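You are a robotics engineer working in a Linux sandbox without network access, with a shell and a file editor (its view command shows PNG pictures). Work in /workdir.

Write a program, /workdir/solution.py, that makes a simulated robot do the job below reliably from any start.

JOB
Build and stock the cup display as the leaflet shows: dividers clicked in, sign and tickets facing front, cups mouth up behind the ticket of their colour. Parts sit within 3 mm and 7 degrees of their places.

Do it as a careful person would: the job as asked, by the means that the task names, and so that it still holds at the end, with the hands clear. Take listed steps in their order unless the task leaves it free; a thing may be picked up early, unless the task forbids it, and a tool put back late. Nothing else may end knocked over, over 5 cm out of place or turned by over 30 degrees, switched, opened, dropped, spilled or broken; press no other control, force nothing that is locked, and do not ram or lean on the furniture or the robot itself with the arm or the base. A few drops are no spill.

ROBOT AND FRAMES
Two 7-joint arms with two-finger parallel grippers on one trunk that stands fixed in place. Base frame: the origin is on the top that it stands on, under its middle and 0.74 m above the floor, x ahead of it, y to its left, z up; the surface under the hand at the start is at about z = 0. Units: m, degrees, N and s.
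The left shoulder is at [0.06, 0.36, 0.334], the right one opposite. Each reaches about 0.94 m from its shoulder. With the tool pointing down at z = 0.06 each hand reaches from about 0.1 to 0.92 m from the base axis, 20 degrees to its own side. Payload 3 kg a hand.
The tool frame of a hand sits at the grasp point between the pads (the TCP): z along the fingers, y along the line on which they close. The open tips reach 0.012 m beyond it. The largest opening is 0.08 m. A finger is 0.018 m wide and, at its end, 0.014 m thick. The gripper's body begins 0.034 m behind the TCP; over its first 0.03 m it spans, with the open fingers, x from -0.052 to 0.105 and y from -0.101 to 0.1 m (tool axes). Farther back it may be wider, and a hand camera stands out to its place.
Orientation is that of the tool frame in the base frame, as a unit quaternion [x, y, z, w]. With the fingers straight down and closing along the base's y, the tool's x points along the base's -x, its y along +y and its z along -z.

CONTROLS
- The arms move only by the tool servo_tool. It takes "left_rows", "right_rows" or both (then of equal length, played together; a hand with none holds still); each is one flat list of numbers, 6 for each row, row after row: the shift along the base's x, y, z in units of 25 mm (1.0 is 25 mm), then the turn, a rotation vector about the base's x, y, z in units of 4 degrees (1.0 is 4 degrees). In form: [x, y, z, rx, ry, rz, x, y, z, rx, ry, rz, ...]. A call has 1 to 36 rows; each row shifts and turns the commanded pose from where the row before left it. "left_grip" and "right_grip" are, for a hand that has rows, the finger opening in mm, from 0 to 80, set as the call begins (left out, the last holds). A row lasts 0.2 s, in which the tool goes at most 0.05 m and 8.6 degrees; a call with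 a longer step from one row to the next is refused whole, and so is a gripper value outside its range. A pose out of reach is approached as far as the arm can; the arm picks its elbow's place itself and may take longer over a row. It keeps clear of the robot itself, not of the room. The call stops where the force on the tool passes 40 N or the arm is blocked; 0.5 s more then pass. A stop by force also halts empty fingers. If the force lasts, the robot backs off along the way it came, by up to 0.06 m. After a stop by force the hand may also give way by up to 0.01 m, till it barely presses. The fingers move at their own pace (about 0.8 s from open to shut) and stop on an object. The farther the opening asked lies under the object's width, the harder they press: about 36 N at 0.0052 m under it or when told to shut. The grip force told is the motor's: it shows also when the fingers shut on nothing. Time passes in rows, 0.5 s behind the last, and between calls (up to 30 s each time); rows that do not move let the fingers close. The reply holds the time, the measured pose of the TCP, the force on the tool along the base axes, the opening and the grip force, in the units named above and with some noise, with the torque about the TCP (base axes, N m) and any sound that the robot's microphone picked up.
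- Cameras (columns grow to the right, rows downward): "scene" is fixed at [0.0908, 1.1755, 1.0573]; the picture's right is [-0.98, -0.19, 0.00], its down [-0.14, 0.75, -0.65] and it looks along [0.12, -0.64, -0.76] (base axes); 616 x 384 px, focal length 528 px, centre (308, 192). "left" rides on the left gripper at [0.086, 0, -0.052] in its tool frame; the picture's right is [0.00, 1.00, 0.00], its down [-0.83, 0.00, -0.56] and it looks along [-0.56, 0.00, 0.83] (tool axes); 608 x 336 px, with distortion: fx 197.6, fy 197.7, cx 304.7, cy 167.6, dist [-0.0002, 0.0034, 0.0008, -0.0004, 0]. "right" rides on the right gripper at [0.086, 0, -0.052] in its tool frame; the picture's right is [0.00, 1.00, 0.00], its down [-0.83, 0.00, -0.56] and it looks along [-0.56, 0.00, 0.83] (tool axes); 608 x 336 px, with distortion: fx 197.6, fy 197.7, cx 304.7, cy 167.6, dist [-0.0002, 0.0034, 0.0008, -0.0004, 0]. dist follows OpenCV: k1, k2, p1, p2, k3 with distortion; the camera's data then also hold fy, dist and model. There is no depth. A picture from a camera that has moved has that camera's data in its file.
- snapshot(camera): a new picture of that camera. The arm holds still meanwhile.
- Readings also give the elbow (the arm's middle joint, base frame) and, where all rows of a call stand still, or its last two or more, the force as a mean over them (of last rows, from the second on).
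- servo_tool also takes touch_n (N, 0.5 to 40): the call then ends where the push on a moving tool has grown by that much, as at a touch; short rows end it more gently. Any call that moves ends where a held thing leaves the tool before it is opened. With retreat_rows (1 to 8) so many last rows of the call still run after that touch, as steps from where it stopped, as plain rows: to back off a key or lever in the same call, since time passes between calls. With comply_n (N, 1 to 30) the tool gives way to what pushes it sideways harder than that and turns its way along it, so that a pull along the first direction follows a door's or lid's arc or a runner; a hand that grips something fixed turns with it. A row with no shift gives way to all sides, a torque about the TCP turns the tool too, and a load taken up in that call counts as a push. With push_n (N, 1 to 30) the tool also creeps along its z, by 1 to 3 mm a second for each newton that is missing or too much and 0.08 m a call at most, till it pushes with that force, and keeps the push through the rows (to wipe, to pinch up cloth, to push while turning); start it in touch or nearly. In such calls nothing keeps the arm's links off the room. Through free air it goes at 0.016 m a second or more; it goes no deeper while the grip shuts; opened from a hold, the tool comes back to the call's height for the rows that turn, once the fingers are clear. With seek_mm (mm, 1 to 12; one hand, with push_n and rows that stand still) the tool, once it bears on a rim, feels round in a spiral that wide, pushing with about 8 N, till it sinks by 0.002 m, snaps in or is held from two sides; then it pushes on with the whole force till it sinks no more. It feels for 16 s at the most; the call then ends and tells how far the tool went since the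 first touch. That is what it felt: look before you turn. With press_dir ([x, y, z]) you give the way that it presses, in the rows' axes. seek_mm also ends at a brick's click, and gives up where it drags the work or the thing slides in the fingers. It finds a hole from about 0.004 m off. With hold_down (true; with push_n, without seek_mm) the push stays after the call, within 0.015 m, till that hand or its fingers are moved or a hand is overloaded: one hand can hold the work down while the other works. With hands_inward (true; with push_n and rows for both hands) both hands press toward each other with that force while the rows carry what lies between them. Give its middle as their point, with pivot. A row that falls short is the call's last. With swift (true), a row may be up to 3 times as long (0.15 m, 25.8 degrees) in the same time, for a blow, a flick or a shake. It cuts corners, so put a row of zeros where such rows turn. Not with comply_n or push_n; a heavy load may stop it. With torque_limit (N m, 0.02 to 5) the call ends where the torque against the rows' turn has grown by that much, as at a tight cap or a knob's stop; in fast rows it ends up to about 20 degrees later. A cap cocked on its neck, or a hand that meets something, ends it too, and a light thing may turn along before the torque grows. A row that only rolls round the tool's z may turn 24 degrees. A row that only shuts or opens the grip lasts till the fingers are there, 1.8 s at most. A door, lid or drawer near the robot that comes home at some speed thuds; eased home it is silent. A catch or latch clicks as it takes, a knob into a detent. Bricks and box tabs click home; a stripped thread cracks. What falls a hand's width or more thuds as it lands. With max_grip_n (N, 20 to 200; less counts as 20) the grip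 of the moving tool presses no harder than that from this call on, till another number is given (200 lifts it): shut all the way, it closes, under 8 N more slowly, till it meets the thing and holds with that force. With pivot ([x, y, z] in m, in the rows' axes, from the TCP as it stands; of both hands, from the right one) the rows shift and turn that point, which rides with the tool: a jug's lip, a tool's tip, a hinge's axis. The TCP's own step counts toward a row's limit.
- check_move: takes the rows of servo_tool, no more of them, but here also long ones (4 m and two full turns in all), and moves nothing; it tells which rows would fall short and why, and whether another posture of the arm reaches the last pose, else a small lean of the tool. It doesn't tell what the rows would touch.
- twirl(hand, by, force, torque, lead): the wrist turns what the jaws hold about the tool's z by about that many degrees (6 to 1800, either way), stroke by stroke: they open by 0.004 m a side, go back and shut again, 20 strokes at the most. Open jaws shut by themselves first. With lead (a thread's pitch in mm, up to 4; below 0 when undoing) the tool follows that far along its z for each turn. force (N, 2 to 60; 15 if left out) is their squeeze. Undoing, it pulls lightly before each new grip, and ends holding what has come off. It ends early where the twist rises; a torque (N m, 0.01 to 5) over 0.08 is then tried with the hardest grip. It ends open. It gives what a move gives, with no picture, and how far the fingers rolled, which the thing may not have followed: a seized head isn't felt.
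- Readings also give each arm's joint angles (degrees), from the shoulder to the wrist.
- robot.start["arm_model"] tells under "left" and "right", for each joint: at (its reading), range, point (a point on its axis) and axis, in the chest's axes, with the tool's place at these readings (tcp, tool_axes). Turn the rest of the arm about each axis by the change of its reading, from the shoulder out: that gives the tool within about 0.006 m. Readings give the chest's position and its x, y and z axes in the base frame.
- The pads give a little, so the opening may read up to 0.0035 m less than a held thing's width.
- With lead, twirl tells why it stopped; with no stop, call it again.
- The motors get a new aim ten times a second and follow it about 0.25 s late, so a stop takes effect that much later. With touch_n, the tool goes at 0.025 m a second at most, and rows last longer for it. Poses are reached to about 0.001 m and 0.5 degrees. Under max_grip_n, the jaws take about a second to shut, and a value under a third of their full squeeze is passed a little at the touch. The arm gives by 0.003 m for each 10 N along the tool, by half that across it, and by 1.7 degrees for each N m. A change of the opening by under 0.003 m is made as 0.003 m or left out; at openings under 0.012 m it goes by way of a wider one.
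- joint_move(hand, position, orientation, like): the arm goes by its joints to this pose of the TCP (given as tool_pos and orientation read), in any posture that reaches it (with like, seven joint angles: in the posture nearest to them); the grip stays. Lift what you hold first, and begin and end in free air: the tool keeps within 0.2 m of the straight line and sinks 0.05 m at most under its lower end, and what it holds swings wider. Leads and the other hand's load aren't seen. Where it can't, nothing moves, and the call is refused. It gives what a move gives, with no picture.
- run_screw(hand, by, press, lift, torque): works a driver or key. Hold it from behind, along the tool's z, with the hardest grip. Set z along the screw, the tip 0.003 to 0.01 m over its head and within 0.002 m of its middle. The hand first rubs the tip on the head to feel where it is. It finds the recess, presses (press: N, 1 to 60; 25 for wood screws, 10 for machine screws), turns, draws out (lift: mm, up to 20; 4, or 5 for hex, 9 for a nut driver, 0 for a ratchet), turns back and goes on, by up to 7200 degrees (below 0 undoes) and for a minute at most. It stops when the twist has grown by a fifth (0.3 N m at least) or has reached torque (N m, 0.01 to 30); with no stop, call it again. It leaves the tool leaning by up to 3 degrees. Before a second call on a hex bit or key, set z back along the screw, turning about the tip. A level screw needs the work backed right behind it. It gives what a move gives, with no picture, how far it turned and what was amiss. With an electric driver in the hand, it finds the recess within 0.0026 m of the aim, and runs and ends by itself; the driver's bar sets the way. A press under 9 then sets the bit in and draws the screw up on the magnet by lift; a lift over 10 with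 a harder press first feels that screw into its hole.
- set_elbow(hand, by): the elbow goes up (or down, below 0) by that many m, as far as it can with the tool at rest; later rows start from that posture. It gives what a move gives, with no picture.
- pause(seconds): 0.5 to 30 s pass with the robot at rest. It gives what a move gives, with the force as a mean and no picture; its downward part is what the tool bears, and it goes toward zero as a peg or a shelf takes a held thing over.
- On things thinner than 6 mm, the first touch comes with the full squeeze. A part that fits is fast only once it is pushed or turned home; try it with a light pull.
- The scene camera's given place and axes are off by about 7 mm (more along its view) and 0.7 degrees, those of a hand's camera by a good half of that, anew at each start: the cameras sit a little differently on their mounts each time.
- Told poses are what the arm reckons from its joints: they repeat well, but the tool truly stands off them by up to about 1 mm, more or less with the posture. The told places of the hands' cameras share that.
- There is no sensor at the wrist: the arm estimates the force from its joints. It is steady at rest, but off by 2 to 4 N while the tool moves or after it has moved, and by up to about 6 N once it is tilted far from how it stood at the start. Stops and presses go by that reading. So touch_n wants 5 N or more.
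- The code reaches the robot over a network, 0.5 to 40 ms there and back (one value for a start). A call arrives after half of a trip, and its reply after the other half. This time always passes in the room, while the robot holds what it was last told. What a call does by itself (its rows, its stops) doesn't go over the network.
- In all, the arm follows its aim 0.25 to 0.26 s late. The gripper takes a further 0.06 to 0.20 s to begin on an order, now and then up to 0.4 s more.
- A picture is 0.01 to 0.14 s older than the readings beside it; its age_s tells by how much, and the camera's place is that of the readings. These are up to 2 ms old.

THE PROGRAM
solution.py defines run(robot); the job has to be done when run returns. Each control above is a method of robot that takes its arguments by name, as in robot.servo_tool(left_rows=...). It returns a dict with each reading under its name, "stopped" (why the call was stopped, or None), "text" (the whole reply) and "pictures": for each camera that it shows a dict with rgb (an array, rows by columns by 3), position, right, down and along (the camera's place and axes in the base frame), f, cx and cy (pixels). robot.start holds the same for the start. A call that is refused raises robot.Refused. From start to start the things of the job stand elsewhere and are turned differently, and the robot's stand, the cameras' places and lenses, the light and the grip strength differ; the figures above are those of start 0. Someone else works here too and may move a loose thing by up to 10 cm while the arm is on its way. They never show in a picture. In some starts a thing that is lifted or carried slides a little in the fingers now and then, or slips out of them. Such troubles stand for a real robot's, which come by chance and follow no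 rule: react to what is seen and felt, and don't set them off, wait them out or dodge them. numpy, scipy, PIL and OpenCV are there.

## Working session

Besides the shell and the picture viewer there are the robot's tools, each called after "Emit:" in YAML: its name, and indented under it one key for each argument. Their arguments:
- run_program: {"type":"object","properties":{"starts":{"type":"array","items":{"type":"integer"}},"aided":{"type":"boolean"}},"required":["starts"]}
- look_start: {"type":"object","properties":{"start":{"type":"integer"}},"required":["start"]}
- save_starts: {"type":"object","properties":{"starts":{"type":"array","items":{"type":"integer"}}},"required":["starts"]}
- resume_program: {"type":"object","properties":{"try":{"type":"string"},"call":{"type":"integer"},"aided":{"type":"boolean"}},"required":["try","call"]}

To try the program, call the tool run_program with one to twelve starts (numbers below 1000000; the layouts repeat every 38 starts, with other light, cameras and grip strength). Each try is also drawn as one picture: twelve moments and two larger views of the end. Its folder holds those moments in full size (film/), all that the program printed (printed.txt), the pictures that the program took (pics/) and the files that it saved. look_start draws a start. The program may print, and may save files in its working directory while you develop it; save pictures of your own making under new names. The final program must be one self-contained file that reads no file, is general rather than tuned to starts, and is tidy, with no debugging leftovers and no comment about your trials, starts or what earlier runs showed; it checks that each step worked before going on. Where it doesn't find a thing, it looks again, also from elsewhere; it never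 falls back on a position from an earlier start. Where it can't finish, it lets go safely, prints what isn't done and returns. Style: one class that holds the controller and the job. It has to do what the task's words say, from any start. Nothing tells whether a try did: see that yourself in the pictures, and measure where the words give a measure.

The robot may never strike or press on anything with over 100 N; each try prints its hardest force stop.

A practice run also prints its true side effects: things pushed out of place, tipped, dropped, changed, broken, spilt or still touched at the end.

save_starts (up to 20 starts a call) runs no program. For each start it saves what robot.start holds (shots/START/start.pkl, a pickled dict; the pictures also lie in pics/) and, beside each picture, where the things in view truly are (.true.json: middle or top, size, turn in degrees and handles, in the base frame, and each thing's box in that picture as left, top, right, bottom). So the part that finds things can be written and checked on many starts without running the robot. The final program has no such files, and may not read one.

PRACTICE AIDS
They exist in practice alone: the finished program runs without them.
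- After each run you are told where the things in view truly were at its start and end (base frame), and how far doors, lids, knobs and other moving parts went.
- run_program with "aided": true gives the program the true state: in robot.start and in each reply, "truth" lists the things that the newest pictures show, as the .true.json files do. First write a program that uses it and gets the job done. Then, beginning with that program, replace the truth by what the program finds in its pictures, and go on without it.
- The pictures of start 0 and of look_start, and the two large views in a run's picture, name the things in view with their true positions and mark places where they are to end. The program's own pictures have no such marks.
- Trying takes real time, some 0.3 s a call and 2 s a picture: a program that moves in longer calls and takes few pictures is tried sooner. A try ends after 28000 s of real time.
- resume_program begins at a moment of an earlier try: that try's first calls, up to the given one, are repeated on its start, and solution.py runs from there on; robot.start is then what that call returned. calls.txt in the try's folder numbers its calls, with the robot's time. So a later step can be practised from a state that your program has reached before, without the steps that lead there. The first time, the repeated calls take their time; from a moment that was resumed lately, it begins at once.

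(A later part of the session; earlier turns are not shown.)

Emit:
run_program:
  starts: [139,153,164,141,132,114,116,134]
  aided: true

```text
start 139: the program ran to its end; ended at 607 s after 411 calls; force stops 0; side effects: none; picture: runs/065_start139/film.png
truly, at the start (base frame, m): front stop middle [0.203, 0.227, 0.03], turned -94.0 degrees; red price ticket middle [0.149, 0.163, 0.023], turned -94.0 degrees; small red cup middle [0.334, 0.16, 0.03], turned -84.0 degrees; small red cup middle [0.45, 0.056, 0.03], turned -113.0 degrees; front stop middle [0.197, 0.16, 0.03], turned -94.0 degrees; yellow price ticket middle [0.144, 0.095, 0.023], turned -94.0 degrees; small yellow cup middle [0.346, 0.082, 0.03], turned -86.0 degrees; small yellow cup middle [0.483, 0.275, 0.03], turned -98.0 degrees; front stop middle [0.192, 0.092, 0.03], turned -94.0 degrees; green price ticket middle [0.155, 0.231, 0.023], turned -94.0 degrees; small green cup middle [0.35, 0.248, 0.03], turned -40.0 degrees; small green cup middle [0.477, 0.181, 0.03], turned -71.0 degrees; header sign middle [0.414, 0.741, 0.08], turned -87.0 degrees; lane divider middle [0.218, 0.616, 0.023], turned -82.0 degrees; lane divider middle [0.299, 0.661, 0.023], turned -90.0 degrees; lane divider middle [0.253, 0.696, 0.023], turned -88.0 degrees
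truly, at the end (base frame, m): front stop middle [0.203, 0.227, 0.03], turned -94.0 degrees; red price ticket middle [0.149, 0.163, 0.023], turned -94.0 degrees; small red cup middle [0.334, 0.16, 0.03], turned -84.0 degrees; small red cup middle [0.45, 0.056, 0.03], turned -113.0 degrees; front stop middle [0.197, 0.16, 0.03], turned -94.0 degrees; yellow price ticket middle [0.144, 0.095, 0.023], turned -94.0 degrees; small yellow cup middle [0.346, 0.082, 0.03], turned -86.0 degrees; small yellow cup middle [0.483, 0.275, 0.03], turned -98.0 degrees; front stop middle [0.192, 0.092, 0.03], turned -94.0 degrees; green price ticket middle [0.155, 0.231, 0.023], turned -94.0 degrees; small green cup middle [0.35, 0.248, 0.03], turned -40.0 degrees; small green cup middle [0.477, 0.181, 0.03], turned -71.0 degrees; header sign middle [0.288, 0.705, 0.002], turned -67.0 degrees; lane divider middle [0.302, 0.395, 0.029], turned -90.0 degrees; lane divider middle [0.302, 0.465, 0.029], turned -90.0 degrees; lane divider middle [0.302, 0.325, 0.029], turned -90.0 degrees

start 153: the program ran to its end; ended at 779 s after 502 calls; force stops 0; side effects: none; picture: runs/065_start153/film.png
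truly, at the start (base frame, m): front stop middle [0.159, 0.107, 0.03], turned -58.0 degrees; small red cup middle [0.35, 0.06, 0.03], turned -90.0 degrees; small red cup middle [0.554, 0.011, 0.03], turned -121.0 degrees; front stop middle [0.196, 0.049, 0.03], turned -58.0 degrees; yellow price ticket middle [0.191, -0.034, 0.023], turned -58.0 degrees; small yellow cup middle [0.317, -0.059, 0.03], turned -81.0 degrees; small yellow cup middle [0.448, 0.215, 0.03], turned -93.0 degrees; front stop middle [0.232, -0.008, 0.03], turned -58.0 degrees; small green cup middle [0.35, 0.148, 0.03], turned -40.0 degrees; small green cup middle [0.512, 0.116, 0.03], turned -55.0 degrees; header sign middle [0.429, 0.627, 0.08], turned -78.0 degrees; lane divider middle [0.222, 0.487, 0.023], turned -90.0 degrees; lane divider middle [0.288, 0.541, 0.023], turned -89.0 degrees; lane divider middle [0.266, 0.6, 0.004], turned 86.0 degrees; lane divider middle [0.214, 0.66, 0.023], turned -82.0 degrees; cup display leaflet middle [0.613, 0.427, 0.133], turned -93.0 degrees
truly, at the end (base frame, m): front stop middle [0.159, 0.107, 0.03], turned -58.0 degrees; small red cup middle [0.35, 0.06, 0.03], turned -90.0 degrees; small red cup middle [0.554, 0.011, 0.03], turned -121.0 degrees; front stop middle [0.196, 0.049, 0.03], turned -58.0 degrees; yellow price ticket middle [0.191, -0.034, 0.023], turned -58.0 degrees; small yellow cup middle [0.317, -0.059, 0.03], turned -81.0 degrees; small yellow cup middle [0.448, 0.215, 0.03], turned -93.0 degrees; front stop middle [0.232, -0.008, 0.03], turned -58.0 degrees; small green cup middle [0.35, 0.148, 0.03], turned -40.0 degrees; small green cup middle [0.512, 0.116, 0.03], turned -55.0 degrees; header sign middle [0.32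, 0.602, 0.002], turned -78.0 degrees; lane divider middle [0.302, 0.365, 0.029], turned -90.0 degrees; lane divider middle [0.302, 0.295, 0.029], turned -90.0 degrees; lane divider middle [0.302, 0.435, 0.029], turned -90.0 degrees; lane divider middle [0.302, 0.225, 0.029], turned -90.0 degrees

start 164: the program ran to its end; ended at 576 s after 427 calls; force stops 0; side effects: none; picture: runs/065_start164/film.png
truly, at the start (base frame, m): front stop middle [0.246, -0.172, 0.03], turned -95.0 degrees; red price ticket middle [0.192, -0.235, 0.023], turned -95.0 degrees; small red cup middle [0.314, -0.24, 0.03], turned -93.0 degrees; small red cup middle [0.458, -0.336, 0.03], turned -138.0 degrees; front stop middle [0.239, -0.239, 0.03], turned -95.0 degrees; yellow price ticket middle [0.185, -0.303, 0.023], turned -95.0 degrees; small yellow cup middle [0.361, -0.33, 0.03], turned -72.0 degrees; small yellow cup middle [0.451, -0.099, 0.03], turned -88.0 degrees; front stop middle [0.233, -0.307, 0.03], turned -95.0 degrees; green price ticket middle [0.198, -0.167, 0.023], turned -95.0 degrees; small green cup middle [0.337, -0.15, 0.03], turned -38.0 degrees; small green cup middle [0.436, -0.225, 0.03], turned -86.0 degrees; header sign middle [0.426, 0.321, 0.08], turned -101.0 degrees; lane divider middle [0.258, 0.202, 0.023], turned -65.0 degrees; lane divider middle [0.275, 0.258, 0.023], turned -90.0 degrees; lane divider middle [0.292, 0.297, 0.004], turned -85.0 degrees
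truly, at the end (base frame, m): front stop middle [0.246, -0.172, 0.03], turned -95.0 degrees; red price ticket middle [0.192, -0.235, 0.023], turned -95.0 degrees; small red cup middle [0.314, -0.24, 0.03], turned -93.0 degrees; small red cup middle [0.458, -0.336, 0.03], turned -138.0 degrees; front stop middle [0.239, -0.239, 0.03], turned -95.0 degrees; yellow price ticket middle [0.185, -0.303, 0.023], turned -95.0 degrees; small yellow cup middle [0.361, -0.33, 0.03], turned -72.0 degrees; small yellow cup middle [0.451, -0.099, 0.03], turned -88.0 degrees; front stop middle [0.233, -0.307, 0.03], turned -95.0 degrees; green price ticket middle [0.198, -0.167, 0.023], turned -95.0 degrees; small green cup middle [0.337, -0.15, 0.03], turned -38.0 degrees; small green cup middle [0.436, -0.225, 0.03], turned -86.0 degrees; header sign middle [0.288, 0.301, 0.002], turned -101.0 degrees; lane divider middle [0.302, -0.075, 0.029], turned -90.0 degrees; lane divider middle [0.302, -0.005, 0.029], turned -90.0 degrees; lane divider middle [0.302, 0.065, 0.029], turned -90.0 degrees

start 141: the program ran to its end; ended at 488 s after 346 calls; force stops 0; side effects: none; picture: runs/065_start141/film.png
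truly, at the start (base frame, m): front stop middle [0.265, -0.287, 0.03], turned -102.0 degrees; red price ticket middle [0.203, -0.344, 0.023], turned -102.0 degrees; small red cup middle [0.35, -0.34, 0.03], turned -90.0 degrees; small red cup middle [0.514, -0.437, 0.03], turned -99.0 degrees; front stop middle [0.25, -0.354, 0.03], turned -102.0 degrees; yellow price ticket middle [0.189, -0.41, 0.023], turned -102.0 degrees; small yellow cup middle [0.353, -0.475, 0.03], turned -51.0 degrees; small yellow cup middle [0.442, -0.252, 0.03], turned -90.0 degrees; front stop middle [0.236, -0.42, 0.03], turned -102.0 degrees; green price ticket middle [0.218, -0.277, 0.023], turned -102.0 degrees; small green cup middle [0.35, -0.252, 0.03], turned -40.0 degrees; small green cup middle [0.442, -0.34, 0.03], turned -65.0 degrees; header sign middle [0.396, 0.222, 0.08], turned -90.0 degrees; lane divider middle [0.184, 0.174, 0.023], turned -88.0 degrees; cup display leaflet middle [0.633, -0.14, 0.133], turned -102.0 degrees; lantern post middle [0.441, -0.578, 0.079], turned 90.0 degrees
truly, at the end (base frame, m): front stop middle [0.265, -0.287, 0.03], turned -102.0 degrees; red price ticket middle [0.203, -0.344, 0.023], turned -102.0 degrees; small red cup middle [0.35, -0.34, 0.03], turned -90.0 degrees; small red cup middle [0.514, -0.437, 0.03], turned -99.0 degrees; front stop middle [0.25, -0.354, 0.03], turned -102.0 degrees; yellow price ticket middle [0.189, -0.41, 0.023], turned -102.0 degrees; small yellow cup middle [0.353, -0.475, 0.03], turned -51.0 degrees; small yellow cup middle [0.442, -0.252, 0.03], turned -90.0 degrees; front stop middle [0.236, -0.42, 0.03], turned -102.0 degrees; green price ticket middle [0.218, -0.277, 0.023], turned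 -102.0 degrees; small green cup middle [0.35, -0.252, 0.03], turned -40.0 degrees; small green cup middle [0.442, -0.34, 0.03], turned -65.0 degrees; header sign middle [0.258, 0.19, 0.011], turned -62.0 degrees; lane divider middle [0.302, -0.035, 0.029], turned -90.0 degrees; lane divider middle [0.301, -0.175, 0.029], turned -90.0 degrees; lane divider middle [0.302, -0.105, 0.029], turned -90.0 degrees

start 132: the program ran to its end; ended at 532 s after 357 calls; force stops 0; side effects: none; picture: runs/065_start132/film.png
truly, at the start (base frame, m): front stop middle [0.136, 0.144, 0.03], turned -74.0 degrees; red price ticket middle [0.108, 0.066, 0.023], turned -74.0 degrees; small red cup middle [0.35, 0.061, 0.03], turned -93.0 degrees; small red cup middle [0.45, -0.069, 0.03], turned -90.0 degrees; front stop middle [0.154, 0.079, 0.03], turned -74.0 degrees; yellow price ticket middle [0.126, 0.0, 0.023], turned -74.0 degrees; small yellow cup middle [0.26, -0.047, 0.03], turned -103.0 degrees; small yellow cup middle [0.463, 0.196, 0.03], turned 100.0 degrees; front stop middle [0.172, 0.013, 0.03], turned -74.0 degrees; small green cup middle [0.35, 0.148, 0.03], turned -40.0 degrees; small green cup middle [0.492, 0.037, 0.03], turned -50.0 degrees; header sign middle [0.501, 0.466, 0.08], turned -93.0 degrees; lane divider middle [0.261, 0.502, 0.023], turned -74.0 degrees; lane divider middle [0.349, 0.553, 0.023], turned -87.0 degrees; lane divider middle [0.145, 0.586, 0.023], turned -64.0 degrees; lane divider middle [0.408, 0.657, 0.023], turned -109.0 degrees
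truly, at the end (base frame, m): front stop middle [0.136, 0.144, 0.03], turned -74.0 degrees; red price ticket middle [0.108, 0.066, 0.023], turned -74.0 degrees; small red cup middle [0.35, 0.061, 0.03], turned -93.0 degrees; small red cup middle [0.45, -0.069, 0.03], turned -90.0 degrees; front stop middle [0.154, 0.079, 0.03], turned -74.0 degrees; yellow price ticket middle [0.126, 0.0, 0.023], turned -74.0 degrees; small yellow cup middle [0.26, -0.047, 0.03], turned -103.0 degrees; small yellow cup middle [0.463, 0.196, 0.03], turned 100.0 degrees; front stop middle [0.172, 0.013, 0.03], turned -74.0 degrees; small green cup middle [0.35, 0.148, 0.03], turned -40.0 degrees; small green cup middle [0.492, 0.037, 0.03], turned -50.0 degrees; header sign middle [0.376, 0.568, 0.005], turned -76.0 degrees; lane divider middle [0.302, 0.295, 0.029], turned -90.0 degrees; lane divider middle [0.302, 0.225, 0.029], turned -90.0 degrees; lane divider middle [0.302, 0.435, 0.029], turned -90.0 degrees; lane divider middle [0.302, 0.365, 0.029], turned -90.0 degrees

start 114: the program ran to its end; ended at 493 s after 345 calls; force stops 0; side effects: none; picture: runs/065_start114/film.png
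truly, at the start (base frame, m): front stop middle [0.183, 0.147, 0.03], turned -62.0 degrees; red price ticket middle [0.172, 0.065, 0.023], turned -62.0 degrees; small red cup middle [0.35, 0.06, 0.03], turned -90.0 degrees; small red cup middle [0.536, 0.076, 0.03], turned -97.0 degrees; front stop middle [0.214, 0.087, 0.03], turned -62.0 degrees; yellow price ticket middle [0.203, 0.004, 0.023], turned -62.0 degrees; small yellow cup middle [0.352, -0.036, 0.03], turned -78.0 degrees; small yellow cup middle [0.445, 0.186, 0.03], turned -99.0 degrees; front stop middle [0.246, 0.027, 0.03], turned -62.0 degrees; green price ticket middle [0.14, 0.125, 0.023], turned -62.0 degrees; small green cup middle [0.35, 0.148, 0.03], turned -40.0 degrees; small green cup middle [0.442, 0.056, 0.03], turned -76.0 degrees; header sign middle [0.448, 0.523, 0.08], turned -86.0 degrees; lane divider middle [0.312, 0.508, 0.023], turned -80.0 degrees; lane divider middle [0.205, 0.578, 0.023], turned -91.0 degrees; lane divider middle [0.267, 0.62, 0.023], turned -93.0 degrees
truly, at the end (base frame, m): front stop middle [0.183, 0.147, 0.03], turned -62.0 degrees; red price ticket middle [0.172, 0.065, 0.023], turned -62.0 degrees; small red cup middle [0.35, 0.06, 0.03], turned -90.0 degrees; small red cup middle [0.536, 0.076, 0.03], turned -97.0 degrees; front stop middle [0.214, 0.087, 0.03], turned -62.0 degrees; yellow price ticket middle [0.203, 0.004, 0.023], turned -62.0 degrees; small yellow cup middle [0.352, -0.036, 0.03], turned -78.0 degrees; small yellow cup middle [0.445, 0.186, 0.03], turned -99.0 degrees; front stop middle [0.246, 0.027, 0.03], turned -62.0 degrees; green price ticket middle [0.14, 0.125, 0.023], turned -62.0 degrees; small green cup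 middle [0.35, 0.148, 0.03], turned -40.0 degrees; small green cup middle [0.442, 0.056, 0.03], turned -76.0 degrees; header sign middle [0.402, 0.508, 0.038], turned -74.0 degrees; lane divider middle [0.302, 0.435, 0.029], turned -90.0 degrees; lane divider middle [0.302, 0.295, 0.029], turned -90.0 degrees; lane divider middle [0.302, 0.225, 0.029], turned -90.0 degrees

start 116: the program ran to its end; ended at 566 s after 376 calls; force stops 0; side effects: none; picture: runs/065_start116/film.png
truly, at the start (base frame, m): front stop middle [0.179, 0.136, 0.03], turned -96.0 degrees; red price ticket middle [0.124, 0.073, 0.023], turned -96.0 degrees; small red cup middle [0.336, 0.057, 0.03], turned -87.0 degrees; small red cup middle [0.562, 0.087, 0.03], turned -109.0 degrees; front stop middle [0.172, 0.068, 0.03], turned -96.0 degrees; yellow price ticket middle [0.117, 0.006, 0.023], turned -96.0 degrees; small yellow cup middle [0.33, -0.044, 0.03], turned -94.0 degrees; small yellow cup middle [0.453, 0.155, 0.03], turned -87.0 degrees; front stop middle [0.165, 0.001, 0.03], turned -96.0 degrees; green price ticket middle [0.132, 0.141, 0.023], turned -96.0 degrees; small green cup middle [0.318, 0.145, 0.03], turned -37.0 degrees; small green cup middle [0.46, 0.019, 0.03], turned -76.0 degrees; header sign middle [0.434, 0.598, 0.08], turned -97.0 degrees; lane divider middle [0.192, 0.504, 0.023], turned -72.0 degrees; lane divider middle [0.307, 0.571, 0.023], turned -87.0 degrees; lane divider middle [0.302, 0.617, 0.023], turned -98.0 degrees
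truly, at the end (base frame, m): front stop middle [0.179, 0.136, 0.03], turned -96.0 degrees; red price ticket middle [0.124, 0.073, 0.023], turned -96.0 degrees; small red cup middle [0.336, 0.057, 0.03], turned -87.0 degrees; small red cup middle [0.562, 0.087, 0.03], turned -109.0 degrees; front stop middle [0.172, 0.068, 0.03], turned -96.0 degrees; yellow price ticket middle [0.117, 0.006, 0.023], turned -96.0 degrees; small yellow cup middle [0.33, -0.044, 0.03], turned -94.0 degrees; small yellow cup middle [0.453, 0.155, 0.03], turned -87.0 degrees; front stop middle [0.165, 0.001, 0.03], turned -96.0 degrees; green price ticket middle [0.132, 0.141, 0.023], turned -96.0 degrees; small green cup middle [0.318, 0.145, 0.03], turned -37.0 degrees; small green cup middle [0.46, 0.019, 0.03], turned -76.0 degrees; header sign middle [0.381, 0.328, 0.087], turned -90.0 degrees; lane divider middle [0.302, 0.365, 0.029], turned -90.0 degrees; lane divider middle [0.302, 0.435, 0.029], turned -90.0 degrees; lane divider middle [0.302, 0.295, 0.029], turned -90.0 degrees

start 134: the program ran to its end; ended at 508 s after 340 calls; force stops 0; side effects: none; picture: runs/065_start134/film.png
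truly, at the start (base frame, m): front stop middle [0.249, 0.074, 0.03], turned -125.0 degrees; red price ticket middle [0.171, 0.046, 0.023], turned -125.0 degrees; small red cup middle [0.356, 0.058, 0.03], turned -88.0 degrees; small red cup middle [0.537, 0.019, 0.03], turned -103.0 degrees; front stop middle [0.21, 0.019, 0.03], turned -125.0 degrees; yellow price ticket middle [0.132, -0.009, 0.023], turned -125.0 degrees; small yellow cup middle [0.449, 0.17, 0.03], turned -85.0 degrees; front stop middle [0.171, -0.037, 0.03], turned -125.0 degrees; green price ticket middle [0.21, 0.102, 0.023], turned -125.0 degrees; small green cup middle [0.35, 0.148, 0.03], turned -40.0 degrees; small green cup middle [0.56, 0.127, 0.03], turned -56.0 degrees; header sign middle [0.448, 0.555, 0.08], turned -93.0 degrees; lane divider middle [0.218, 0.5, 0.023], turned -80.0 degrees; lane divider middle [0.241, 0.555, 0.023], turned -99.0 degrees; lane divider middle [0.259, 0.619, 0.023], turned -90.0 degrees; lane divider middle [0.307, 0.701, 0.023], turned -61.0 degrees
truly, at the end (base frame, m): front stop middle [0.249, 0.074, 0.03], turned -125.0 degrees; red price ticket middle [0.171, 0.046, 0.023], turned -125.0 degrees; small red cup middle [0.356, 0.058, 0.03], turned -88.0 degrees; small red cup middle [0.537, 0.019, 0.03], turned -103.0 degrees; front stop middle [0.21, 0.019, 0.03], turned -125.0 degrees; yellow price ticket middle [0.132, -0.009, 0.023], turned -125.0 degrees; small yellow cup middle [0.354, -0.04, 0.03], turned -81.0 degrees; small yellow cup middle [0.449, 0.17, 0.03], turned -85.0 degrees; front stop middle [0.171, -0.037, 0.03], turned -125.0 degrees; green price ticket middle [0.21, 0.102, 0.023], turned -125.0 degrees; small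 green cup middle [0.35, 0.148, 0.03], turned -40.0 degrees; small green cup middle [0.56, 0.127, 0.03], turned -56.0 degrees; header sign middle [0.381, 0.328, 0.087], turned -90.0 degrees; lane divider middle [0.302, 0.435, 0.029], turned -90.0 degrees; lane divider middle [0.302, 0.365, 0.029], turned -90.0 degrees; lane divider middle [0.302, 0.295, 0.029], turned -90.0 degrees
```

```bash
cd /workdir && wc -l src/*.py && cat build.sh && cat sg.py
```

```text
   275 src/a_geom.py
   114 src/b_model.py
   155 src/c_grasp.py
   467 src/d_sight.py
   234 src/e_motion.py
   239 src/f_look.py
   245 src/g_handle.py
   259 src/h_insert.py
    85 src/i_job.py
  2073 total
#!/bin/bash
# build.sh [extra files] -> solution.py
cd /workdir; cat src/[a-y]_*.py "$@" > solution.py
# forced sign drops
LIMIT=900; DROPS=[1]
def say_truth(s,tag,h=None):
    s.look(h or 'left'); t=[t for t in s.truth if t.kind=='sign']
    log('    T',tag,*([mm(t[0].pose[:3,3]),t[0].raw] if t else ['unseen']),'tool',mm(s.tool(h or 'left')[:3,3]),mm(s.opening(h or 'left')))
_pick=CupDisplay.pick
def pick(s,p):
    if p.item.kind=='sign' and DROPS and upright(p.item):
        DROPS.pop(); h=p.hand; s.take_hold(p); s.rise(h,RNG.uniform(.06,.08))
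        s.servo(h,shift(RNG.uniform(-.01,.01),RNG.uniform(-.01,.01))@s.aim[h]); L=s.load[h]; log('   SLIP',mm((s.tool(h)@L.pose)[:3,3]))
        _servo(s,h,rest=3,opening=L.hold.width+4*MM); _servo(s,h,rest=5,opening=L.hold.width+10*MM)
        L.hold=copy.copy(L.hold); L.hold.width=.2; s.check_load(h)
    _pick(s,p)
CupDisplay.pick=pick
_grip=CupDisplay.grip
def grip(s,h,item,hold):
    if not upright(item): say_truth(s,'before grip',h)
    r=_grip(s,h,item,hold)
    if not upright(item): say_truth(s,f'grip {r} expect {mm((s.tool(h)@inverse(hold.pose))[:3,3])}',h)
    return r
CupDisplay.grip=grip
_note=CupDisplay.note
def note(s,v,item):
    _note(s,v,item)
    if item.kind=='sign': log('    noted',mm(item.pose[:3,3]),'up',item.pose[:3,2].round(2),'face',item.pose[:3,1].round(2))
CupDisplay.note=note
_step=CupDisplay.do_step
def do_step(s,kind):
    if kind=='sign': _step(s,kind)
    elif kind=='divider' and CLEAR_UP: _step(s,kind)
CupDisplay.do_step=do_step
CupDisplay.review_cups=lambda s,l:False
CLEAR_UP=True
_run=run
def run(robot):
    global RNG
    RNG=np.random.default_rng(int(abs(robot.start['left_tool_pos'][1])*1e4)+int(robot.start['pictures']['left']['f']*100)); _run(robot)
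_ds=CupDisplay.do_step
def do_step(s,kind):
    global ATTEMPTS
    ATTEMPTS=3 if kind=='sign' else 8
    if kind=='sign':
        import pickle; pickle.dump(dict(things=s.things,places=s.places,fixtures=s.fixtures,mounts=s.mounts,tray=s.tray,rack=s.rack),open('state.pkl','wb')); log('STATE at',s.now['time_s'])
    _ds(s,kind)
CupDisplay.do_step=do_step
_rc=CupDisplay.recover
def recover(s):
    _rc(s); import pickle; pickle.dump(dict(things=s.things,places=s.places,fixtures=s.fixtures,mounts=s.mounts,tray=s.tray,rack=s.rack),open(f"state_{s.now['time_s']:.0f}.pkl",'wb')); log('STATE at',s.now['time_s'])
CupDisplay.recover=recover
```

```bash
cd /workdir && cat src/h_insert.py src/i_job.py
```

```text
    # ------------------------------------------------------------ taking and leaving

    def grip(self, hand, item, hold):
        """Shuts the fingers on a part. False if they do not meet it."""
        before = self.opening(hand)
        self.set_opening(hand, hold.shut, max_grip_n=hold.force)
        self.load[hand] = SimpleNamespace(item=item, hold=hold, pose=inverse(hold.pose))
        if not self.holds(hand):
            self.load[hand] = None
            self.set_opening(hand, before)
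        return bool(self.load[hand])

    def holds(self, hand):
        hold = self.load[hand].hold
        if hold.shut:
            return self.now[f"{hand}_grasp_force"] > 0.6
        return max(hold.width - 12 * MM, hold.width / 2) < self.opening(hand) < hold.width + 2.5 * MM

    def check_load(self, hand):
        if self.load[hand] and not self.holds(hand):
            load, item, self.load[hand] = self.load[hand], self.load[hand].item, None
            self.at_work = (self.tool(hand) @ load.pose)[:2, 3]
            self.leads += [(item.kind, self.at_work), (item.kind, item.pose[:2, 3])]
            self.things, self.lost = [other for other in self.things if other is not item], [item]
            raise RuntimeError(f"a {item.kind} slipped out of the {hand} hand")

    def rise(self, hand, height):
        self.servo(hand, shift(z=min(height, 0.02)) @ self.aim[hand], pace=5 * MM)
        if height > 0.02:
            self.servo(hand, shift(z=height - 0.02) @ self.aim[hand])

    def reach_down(self, hand, tool, hold):
        """Lowers the open hand round a part. Where the fingers have little room, they feel for the gap."""
        narrow = hold.opening - hold.width < 4 * MM
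        for aside in PROBES if narrow else PROBES[:1]:
            goal = tool @ shift(y=aside)
            if not self.servo(hand, shift(z=0.02 if narrow else 0.035) @ goal, touch_n=12):
                return False
            self.servo(hand, goal, touch_n=5 if narrow else 8, pace=3 * MM)
            if norm(self.tool(hand)[:3, 3] - goal[:3, 3]) < 2.5 * MM:
                return True
            if not self.now["stopped"]:
                return False
            self.rise(hand, 4 * MM)
        return False

    def come_over(self, plan, opening):
        self.at_work = plan.item.pose[:2, 3]
        self.park(OTHER[plan.hand])
        self.set_opening(plan.hand, opening)
        self.travel(plan.hand, plan.joints)
        self.look_again(plan.hand, plan.item)

    def take_hold(self, plan):
        hand, item, hold = plan.hand, plan.item, plan.hold
        self.come_over(plan, hold.opening)
        reached = self.reach_down(hand, item.pose @ hold.pose, hold)
        if reached and not (upright(item) or hold.shut) and self.feel(hand, shift(z=-6 * MM) @ self.aim[hand]):
            self.rise(hand, 1 * MM)
        if not (reached and self.grip(hand, item, hold)):
            self.rise(hand, LIFT[item.kind])
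            raise RuntimeError(f"the {hand} hand missed a {item.kind}")

    def raise_sign(self, plan):
        """Tips a fallen sign up, stands it on the table between loose fingers and takes it anew near one end."""
        hand, item, hold = plan.hand, plan.item, plan.hold
        self.come_over(plan, 0.08)
        first, *strokes, _, _, standing, regrasp = raising(item.pose, hold)
        if self.servo(hand, shift(z=0.02) @ first, touch_n=8) and self.feel(hand, shift(z=-4 * MM) @ first):
            level = shift(z=self.tool(hand)[2, 3] + 1 * MM - first[2, 3])
            self.servo(hand, *(level @ stroke for stroke in (first, *strokes)), pace=4 * MM)
        if self.grip(hand, item, hold):
            self.servo(hand, shift(z=8 * MM) @ self.aim[hand], shift(z=8 * MM) @ standing, pace=8 * MM)
            self.feel(hand, shift(z=-12 * MM) @ standing)
            self.load[hand] = None
            self.set_opening(hand, 12 * MM)
            self.servo(hand, standing, regrasp, pace=8 * MM)
        if not self.grip(hand, item, hold):
            self.rise(hand, LIFT[item.kind])
            raise RuntimeError(f"the {hand} hand did not get the sign up")

    def pick(self, plan):
        if plan.item.kind == "sign" and not upright(plan.item):
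            self.raise_sign(plan)
        else:
            self.take_hold(plan)
        self.rise(plan.hand, LIFT[plan.item.kind])
        self.check_load(plan.hand)

    def drag(self, plan):
        hand, rack = plan.hand, plan.item.stand
        self.take_hold(plan)
        start = self.tool(hand)[:3, 3]
        self.servo(hand, frame(plan.step) @ self.aim[hand], touch_n=12, pace=4 * MM)
        self.move_stand(rack, frame((self.tool(hand)[:3, 3] - start) * (1, 1, 0)) @ rack.pose)
        self.set_opening(hand, plan.hold.release)
        self.load[hand] = None
        self.rise(hand, LIFT[plan.item.kind])

    def sweep(self, plan):
        hand = plan.hand
        self.at_work = plan.item.pose[:2, 3] + plan.step[:2] / 2
        self.park(OTHER[hand])
        self.set_opening(hand, 0, max_grip_n=200)
        self.travel(hand, plan.joints)
        if self.servo(hand, shift(z=0.025) @ plan.tool, touch_n=8) and self.feel(hand, shift(z=-4 * MM) @ plan.tool):
            self.servo(hand, frame(plan.step) @ self.aim[hand], pace=4 * MM, push_n=8, press_dir=[0, 0, -1])
        self.rise(hand, LIFT[plan.item.kind])
        self.fumbled = False
        self.recover()

    def hand_over(self, plan):
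        giver, taker, second = plan.hand, plan.leave.hand, plan.leave.hold
        self.travel(giver, plan.meeting.give)
        self.check_load(giver)
        self.set_opening(taker, second.opening)
        self.travel(taker, plan.meeting.take)
        tool = self.tool(giver) @ self.load[giver].pose @ second.pose
        for aside in sidesteps(plan.hold, second):
            self.servo(taker, tool @ aside @ shift(z=-0.05), pace=0.01)
            if reached := self.servo(taker, tool @ aside, touch_n=8, pace=5 * MM):
                break
            self.servo(taker, self.aim[taker] @ shift(z=-0.02), pace=0.01)
        taken = reached and self.servo(taker, tool, pace=5 * MM) and self.grip(taker, plan.item, second)
        leaving = giver if taken else taker
        if taken:
            self.set_opening(giver, plan.hold.opening)
            self.load[giver] = None
        self.servo(leaving, self.aim[leaving] @ shift(z=-BACK_OFF), pace=0.01)
        self.park(leaving)
        self.fumbled = not taken
        if not taken:
            raise RuntimeError(f"the {taker} hand missed the {plan.item.kind} in the other hand")

    def feel(self, hand, goal):
        """Lowers the tool to the goal. True if it bears on something first, which one more short step has to confirm."""
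        while not self.servo(hand, goal, touch_n=5, pace=1.2 * MM):
            here = self.tool(hand)
            if not self.now["stopped"]:
                raise RuntimeError(f"the {hand} arm fell short")
            self.servo(hand, shift(z=-2 * MM) @ here, rest=1)
            self.check_load(hand)
            if here[2, 3] - self.tool(hand)[2, 3] < 1 * MM:
                self.servo(hand, here)
                return True
            if self.tool(hand)[2, 3] < goal[2, 3]:
                break
        return False

    def insert(self, hand, end, side):
        """Sets one lower corner into the slot, slides it to the slot's end, levels the part and lowers it."""
        load = self.load[hand]
        kind = load.item.kind
        pitch, beyond = ENTRY_PITCH[kind], RIM_TOUCH[kind]

        def tool_at(along, across, sink, pitch=pitch, wag=0.0):
            return end @ pitched(kind, side, along, across, sink, pitch, wag) @ inverse(load.pose)

        def felt():
            return slot_offsets(kind, side, inverse(end) @ self.tool(hand) @ load.pose)

        # The part may have slid in the fingers: a touch beyond the slot's end tells how low it hangs.
        if not self.servo(hand, tool_at(beyond, 0, -20 * MM), touch_n=12):
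            raise RuntimeError(f"the {kind} met something above its slot")
        if self.feel(hand, tool_at(beyond, 0, 2.5 * MM)):
            load.pose = load.pose @ shift(z=felt()[2])
        entries = [(-3.5 * MM, across) for across in PROBES]
        if kind == "divider":
            entries.insert(1, (-9 * MM, 0))
        for along, across in entries:
            self.servo(hand, tool_at(*felt()[:2], -3 * MM), tool_at(along, across, -3 * MM), pace=3 * MM)
            if not self.feel(hand, tool_at(along, across, 4 * MM)) or felt()[2] > 2 * MM:
                break
        else:
            raise RuntimeError(f"the {kind} did not find its slot")
        sink = min(felt()[2] - 0.5 * MM, 3.5 * MM)
        for _ in range(3):
            unhindered = self.servo(hand, tool_at(beyond + 2.5 * MM, across, sink), touch_n=5, pace=1 * MM)
            if felt()[0] > along + 2 * MM:
                break
        if unhindered and kind != "sign":
            raise RuntimeError(f"the {kind} did not meet the end of its slot")
        along = felt()[0]
        self.servo(hand, tool_at(along, across, sink, 0), pace=2 * MM)
        if kind == "sign":
            # Left upright it might fall back in its wide slot, so it is leant on the front lip.
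            across += 3.2 * MM
            self.servo(hand, tool_at(along, across, sink, 0), pace=2 * MM)
        bottom = SLOT_DEPTH - load.hold.drop
        self.feel(hand, tool_at(along - 0.3 * MM, across, bottom + (0 if load.hold.drop else 3 * MM), 0))
        enough = 3 * MM if kind == "divider" else max(bottom - 4 * MM, 5.5 * MM)
        if felt()[2] > enough:
            return
        # The trailing corner hangs on the slot's lip: it is wagged from side to side under a light push.
        along, across, _ = felt()
        for wag in WAGS:
            self.servo(hand, tool_at(along, across, min(felt()[2] + 2.5 * MM, bottom + MM), 0, wag), pace=1.5 * MM, rest=2)
            if felt()[2] > enough + 0.5 * MM:
                self.feel(hand, tool_at(along, across, bottom, 0))
                return
        raise RuntimeError(f"the {kind} jams in its slot")

    def click_in(self, hand, leave):
        """Presses on a divider with one shut finger, ever harder, until it is heard to snap home."""
        tool = fingertip_on(leave.end, leave.hold)
        self.set_opening(hand, 0, max_grip_n=200)
        self.servo(hand, shift(z=0.012) @ tool, touch_n=12)
        if self.feel(hand, shift(z=-4 * MM) @ tool):
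            touching = min(self.tool(hand), tool, key=lambda pose: pose[2, 3])
            for depth in np.arange(4, 17, 1.5) * MM:
                if self.snapped or not self.servo(hand, shift(z=-depth) @ touching, pace=2 * MM, rest=2):
                    break
        self.servo(hand, shift(z=0.05) @ tool, pace=0.01)
        if not self.snapped:
            raise RuntimeError("a divider did not click in")

    def set_down(self, hand, end):
        tool = end @ inverse(self.load[hand].pose)
        if not self.servo(hand, shift(z=0.02) @ tool, touch_n=8, pace=0.01):
            raise RuntimeError("the part met something above its place")
        self.feel(hand, shift(z=-3 * MM) @ tool)

    def put(self, leave):
        hand = leave.hand
        item = self.load[hand].item
        self.travel(hand, leave.joints)
        self.at_work = leave.end[:2, 3]
        self.check_load(hand)
        if leave.side:
            self.insert(hand, leave.end, leave.side)
        else:
            self.set_down(hand, leave.end)
        self.set_opening(hand, leave.opening)
        self.load[hand], item.pose, item.stand = None, leave.end, None
        self.rise(hand, LIFT[item.kind])

    def put_back(self, hand):
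        """Frees a hand that could not finish: the part goes back to where it was, or onto a clear spot."""
        item, hold = self.load[hand].item, self.load[hand].hold
        origin = [] if item.stand else [SimpleNamespace(pose=item.pose, slotted=item.kind == "sign")]
        self.known = {}
        for spot in itertools.chain(origin, self.resting_spots(item)):
            if leave := self.way_to_leave(hand, item, hold, spot):
                return self.put(leave)
        raise RuntimeError(f"there is nowhere to leave the {item.kind}")

    def carry_out(self, plan):
        item, leave = plan.item, plan.leave
        self.pick(plan)
        if plan.meeting:
            self.hand_over(plan)
        self.snapped = False
        self.put(leave)
        final = any(plan.place is place for place in self.places)
        if final and item.kind == "divider" and not self.snapped:
            self.click_in(leave.hand, leave)
        if self.check_placed(leave.hand, item) and final:
            plan.place.item, item.place = item, plan.place

    # ------------------------------------------------------------ the job

    def free_hands(self):
        """Gets the hands clear and empty."""
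        for hand in HANDS:
            self.servo(hand, rest=2)
            if self.tool(hand)[2, 3] < 0.1 or self.load[hand]:
                self.rise(hand, 0.05)
            with contextlib.suppress(RuntimeError):
                self.check_load(hand)
            if self.load[hand]:
                self.put_back(hand)

    def recover(self):
        """Frees the hands and looks where things are now: round the place of the setback, then all over the bench."""
        x, y = self.at_work
        self.free_hands()
        for item in self.things:
            item.inspected = False
        views, searched = self.look_round(x, y), []
        self.follow_tray(views)
        self.take_stock(views, (x - 0.16, y - 0.16), (x + 0.16, y + 0.16), upset=True)
        for kind, spot in self.leads + [(kind, np.array([x, y])) for kind in KIT]:
            if kind in self.missing() and not any(kind == other and norm(spot - near) < 0.1 for other, near in searched):
                searched.append((kind, spot))
                self.search_fallen(kind, spot)
        if self.missing():
            self.take_stock(self.look_over_bench(self.random.uniform(-40, 40)), *BENCH, upset=True)
        self.leads = [(kind, spot) for kind, spot in searched if kind in self.missing()]
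        self.just_looked = True

    def do_step(self, kind):
        """Brings the parts of one kind to their places, with a few attempts for each."""
        attempts, upset = 0, False
        while (left := len(self.open_places(kind))) and attempts < ATTEMPTS:
            try:
                if upset:
                    self.recover()
                upset = False
                if kind in ("stop", "ticket") and self.rack and (drag := self.plan_drag(self.rack)):
                    self.drag(drag)
                plan = next(filter(None, self.plans(kind)), None)
                if not plan:
                    raise RuntimeError(f"no way to bring a {kind} to its place")
                if plan.hold:
                    self.carry_out(plan)
                else:
                    self.sweep(plan)
            except (RuntimeError, self.robot.Refused) as setback:
                print(f"Setback: {setback}.")
                self.shunned.append(self.last_goal)
                upset = True
            attempts += 1
            if len(self.open_places(kind)) < left:
                attempts, self.berth, self.shunned = 0, 0.0, []
        if upset:
            self.free_hands()

    def withdraw(self, hand):
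        """Lowers whatever the hand still holds until it bears on something, lets go and raises the arm."""
        if self.load[hand]:
            self.servo(hand, shift(z=-self.tool(hand)[2, 3]) @ self.aim[hand], touch_n=6)
            self.set_opening(hand, self.opening(hand) + 12 * MM)
            self.load[hand] = None
        if self.tool(hand)[2, 3] < 0.1:
            self.rise(hand, 0.08)
        self.park(hand)

    def run(self):
        try:
            self.survey()
            for kind in KIT:
                self.do_step(kind)
                for _ in range(2 if kind in REVIEW_AFTER else 0):
                    if not self.review_cups(REVIEW_AFTER[kind]):
                        break
                    self.do_step("cup")
        except (RuntimeError, self.robot.Refused) as failure:
            print(f"Stopping: {failure}.")
        for hand in HANDS:
            with contextlib.suppress(RuntimeError, self.robot.Refused):
                self.withdraw(hand)
        left = [" ".join(filter(None, (place.colour, place.kind))) for place in self.places if not place.item]
        print("The display is built and stocked." if self.places and not left else f"Not done: {', '.join(left) or 'all'}.")
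```

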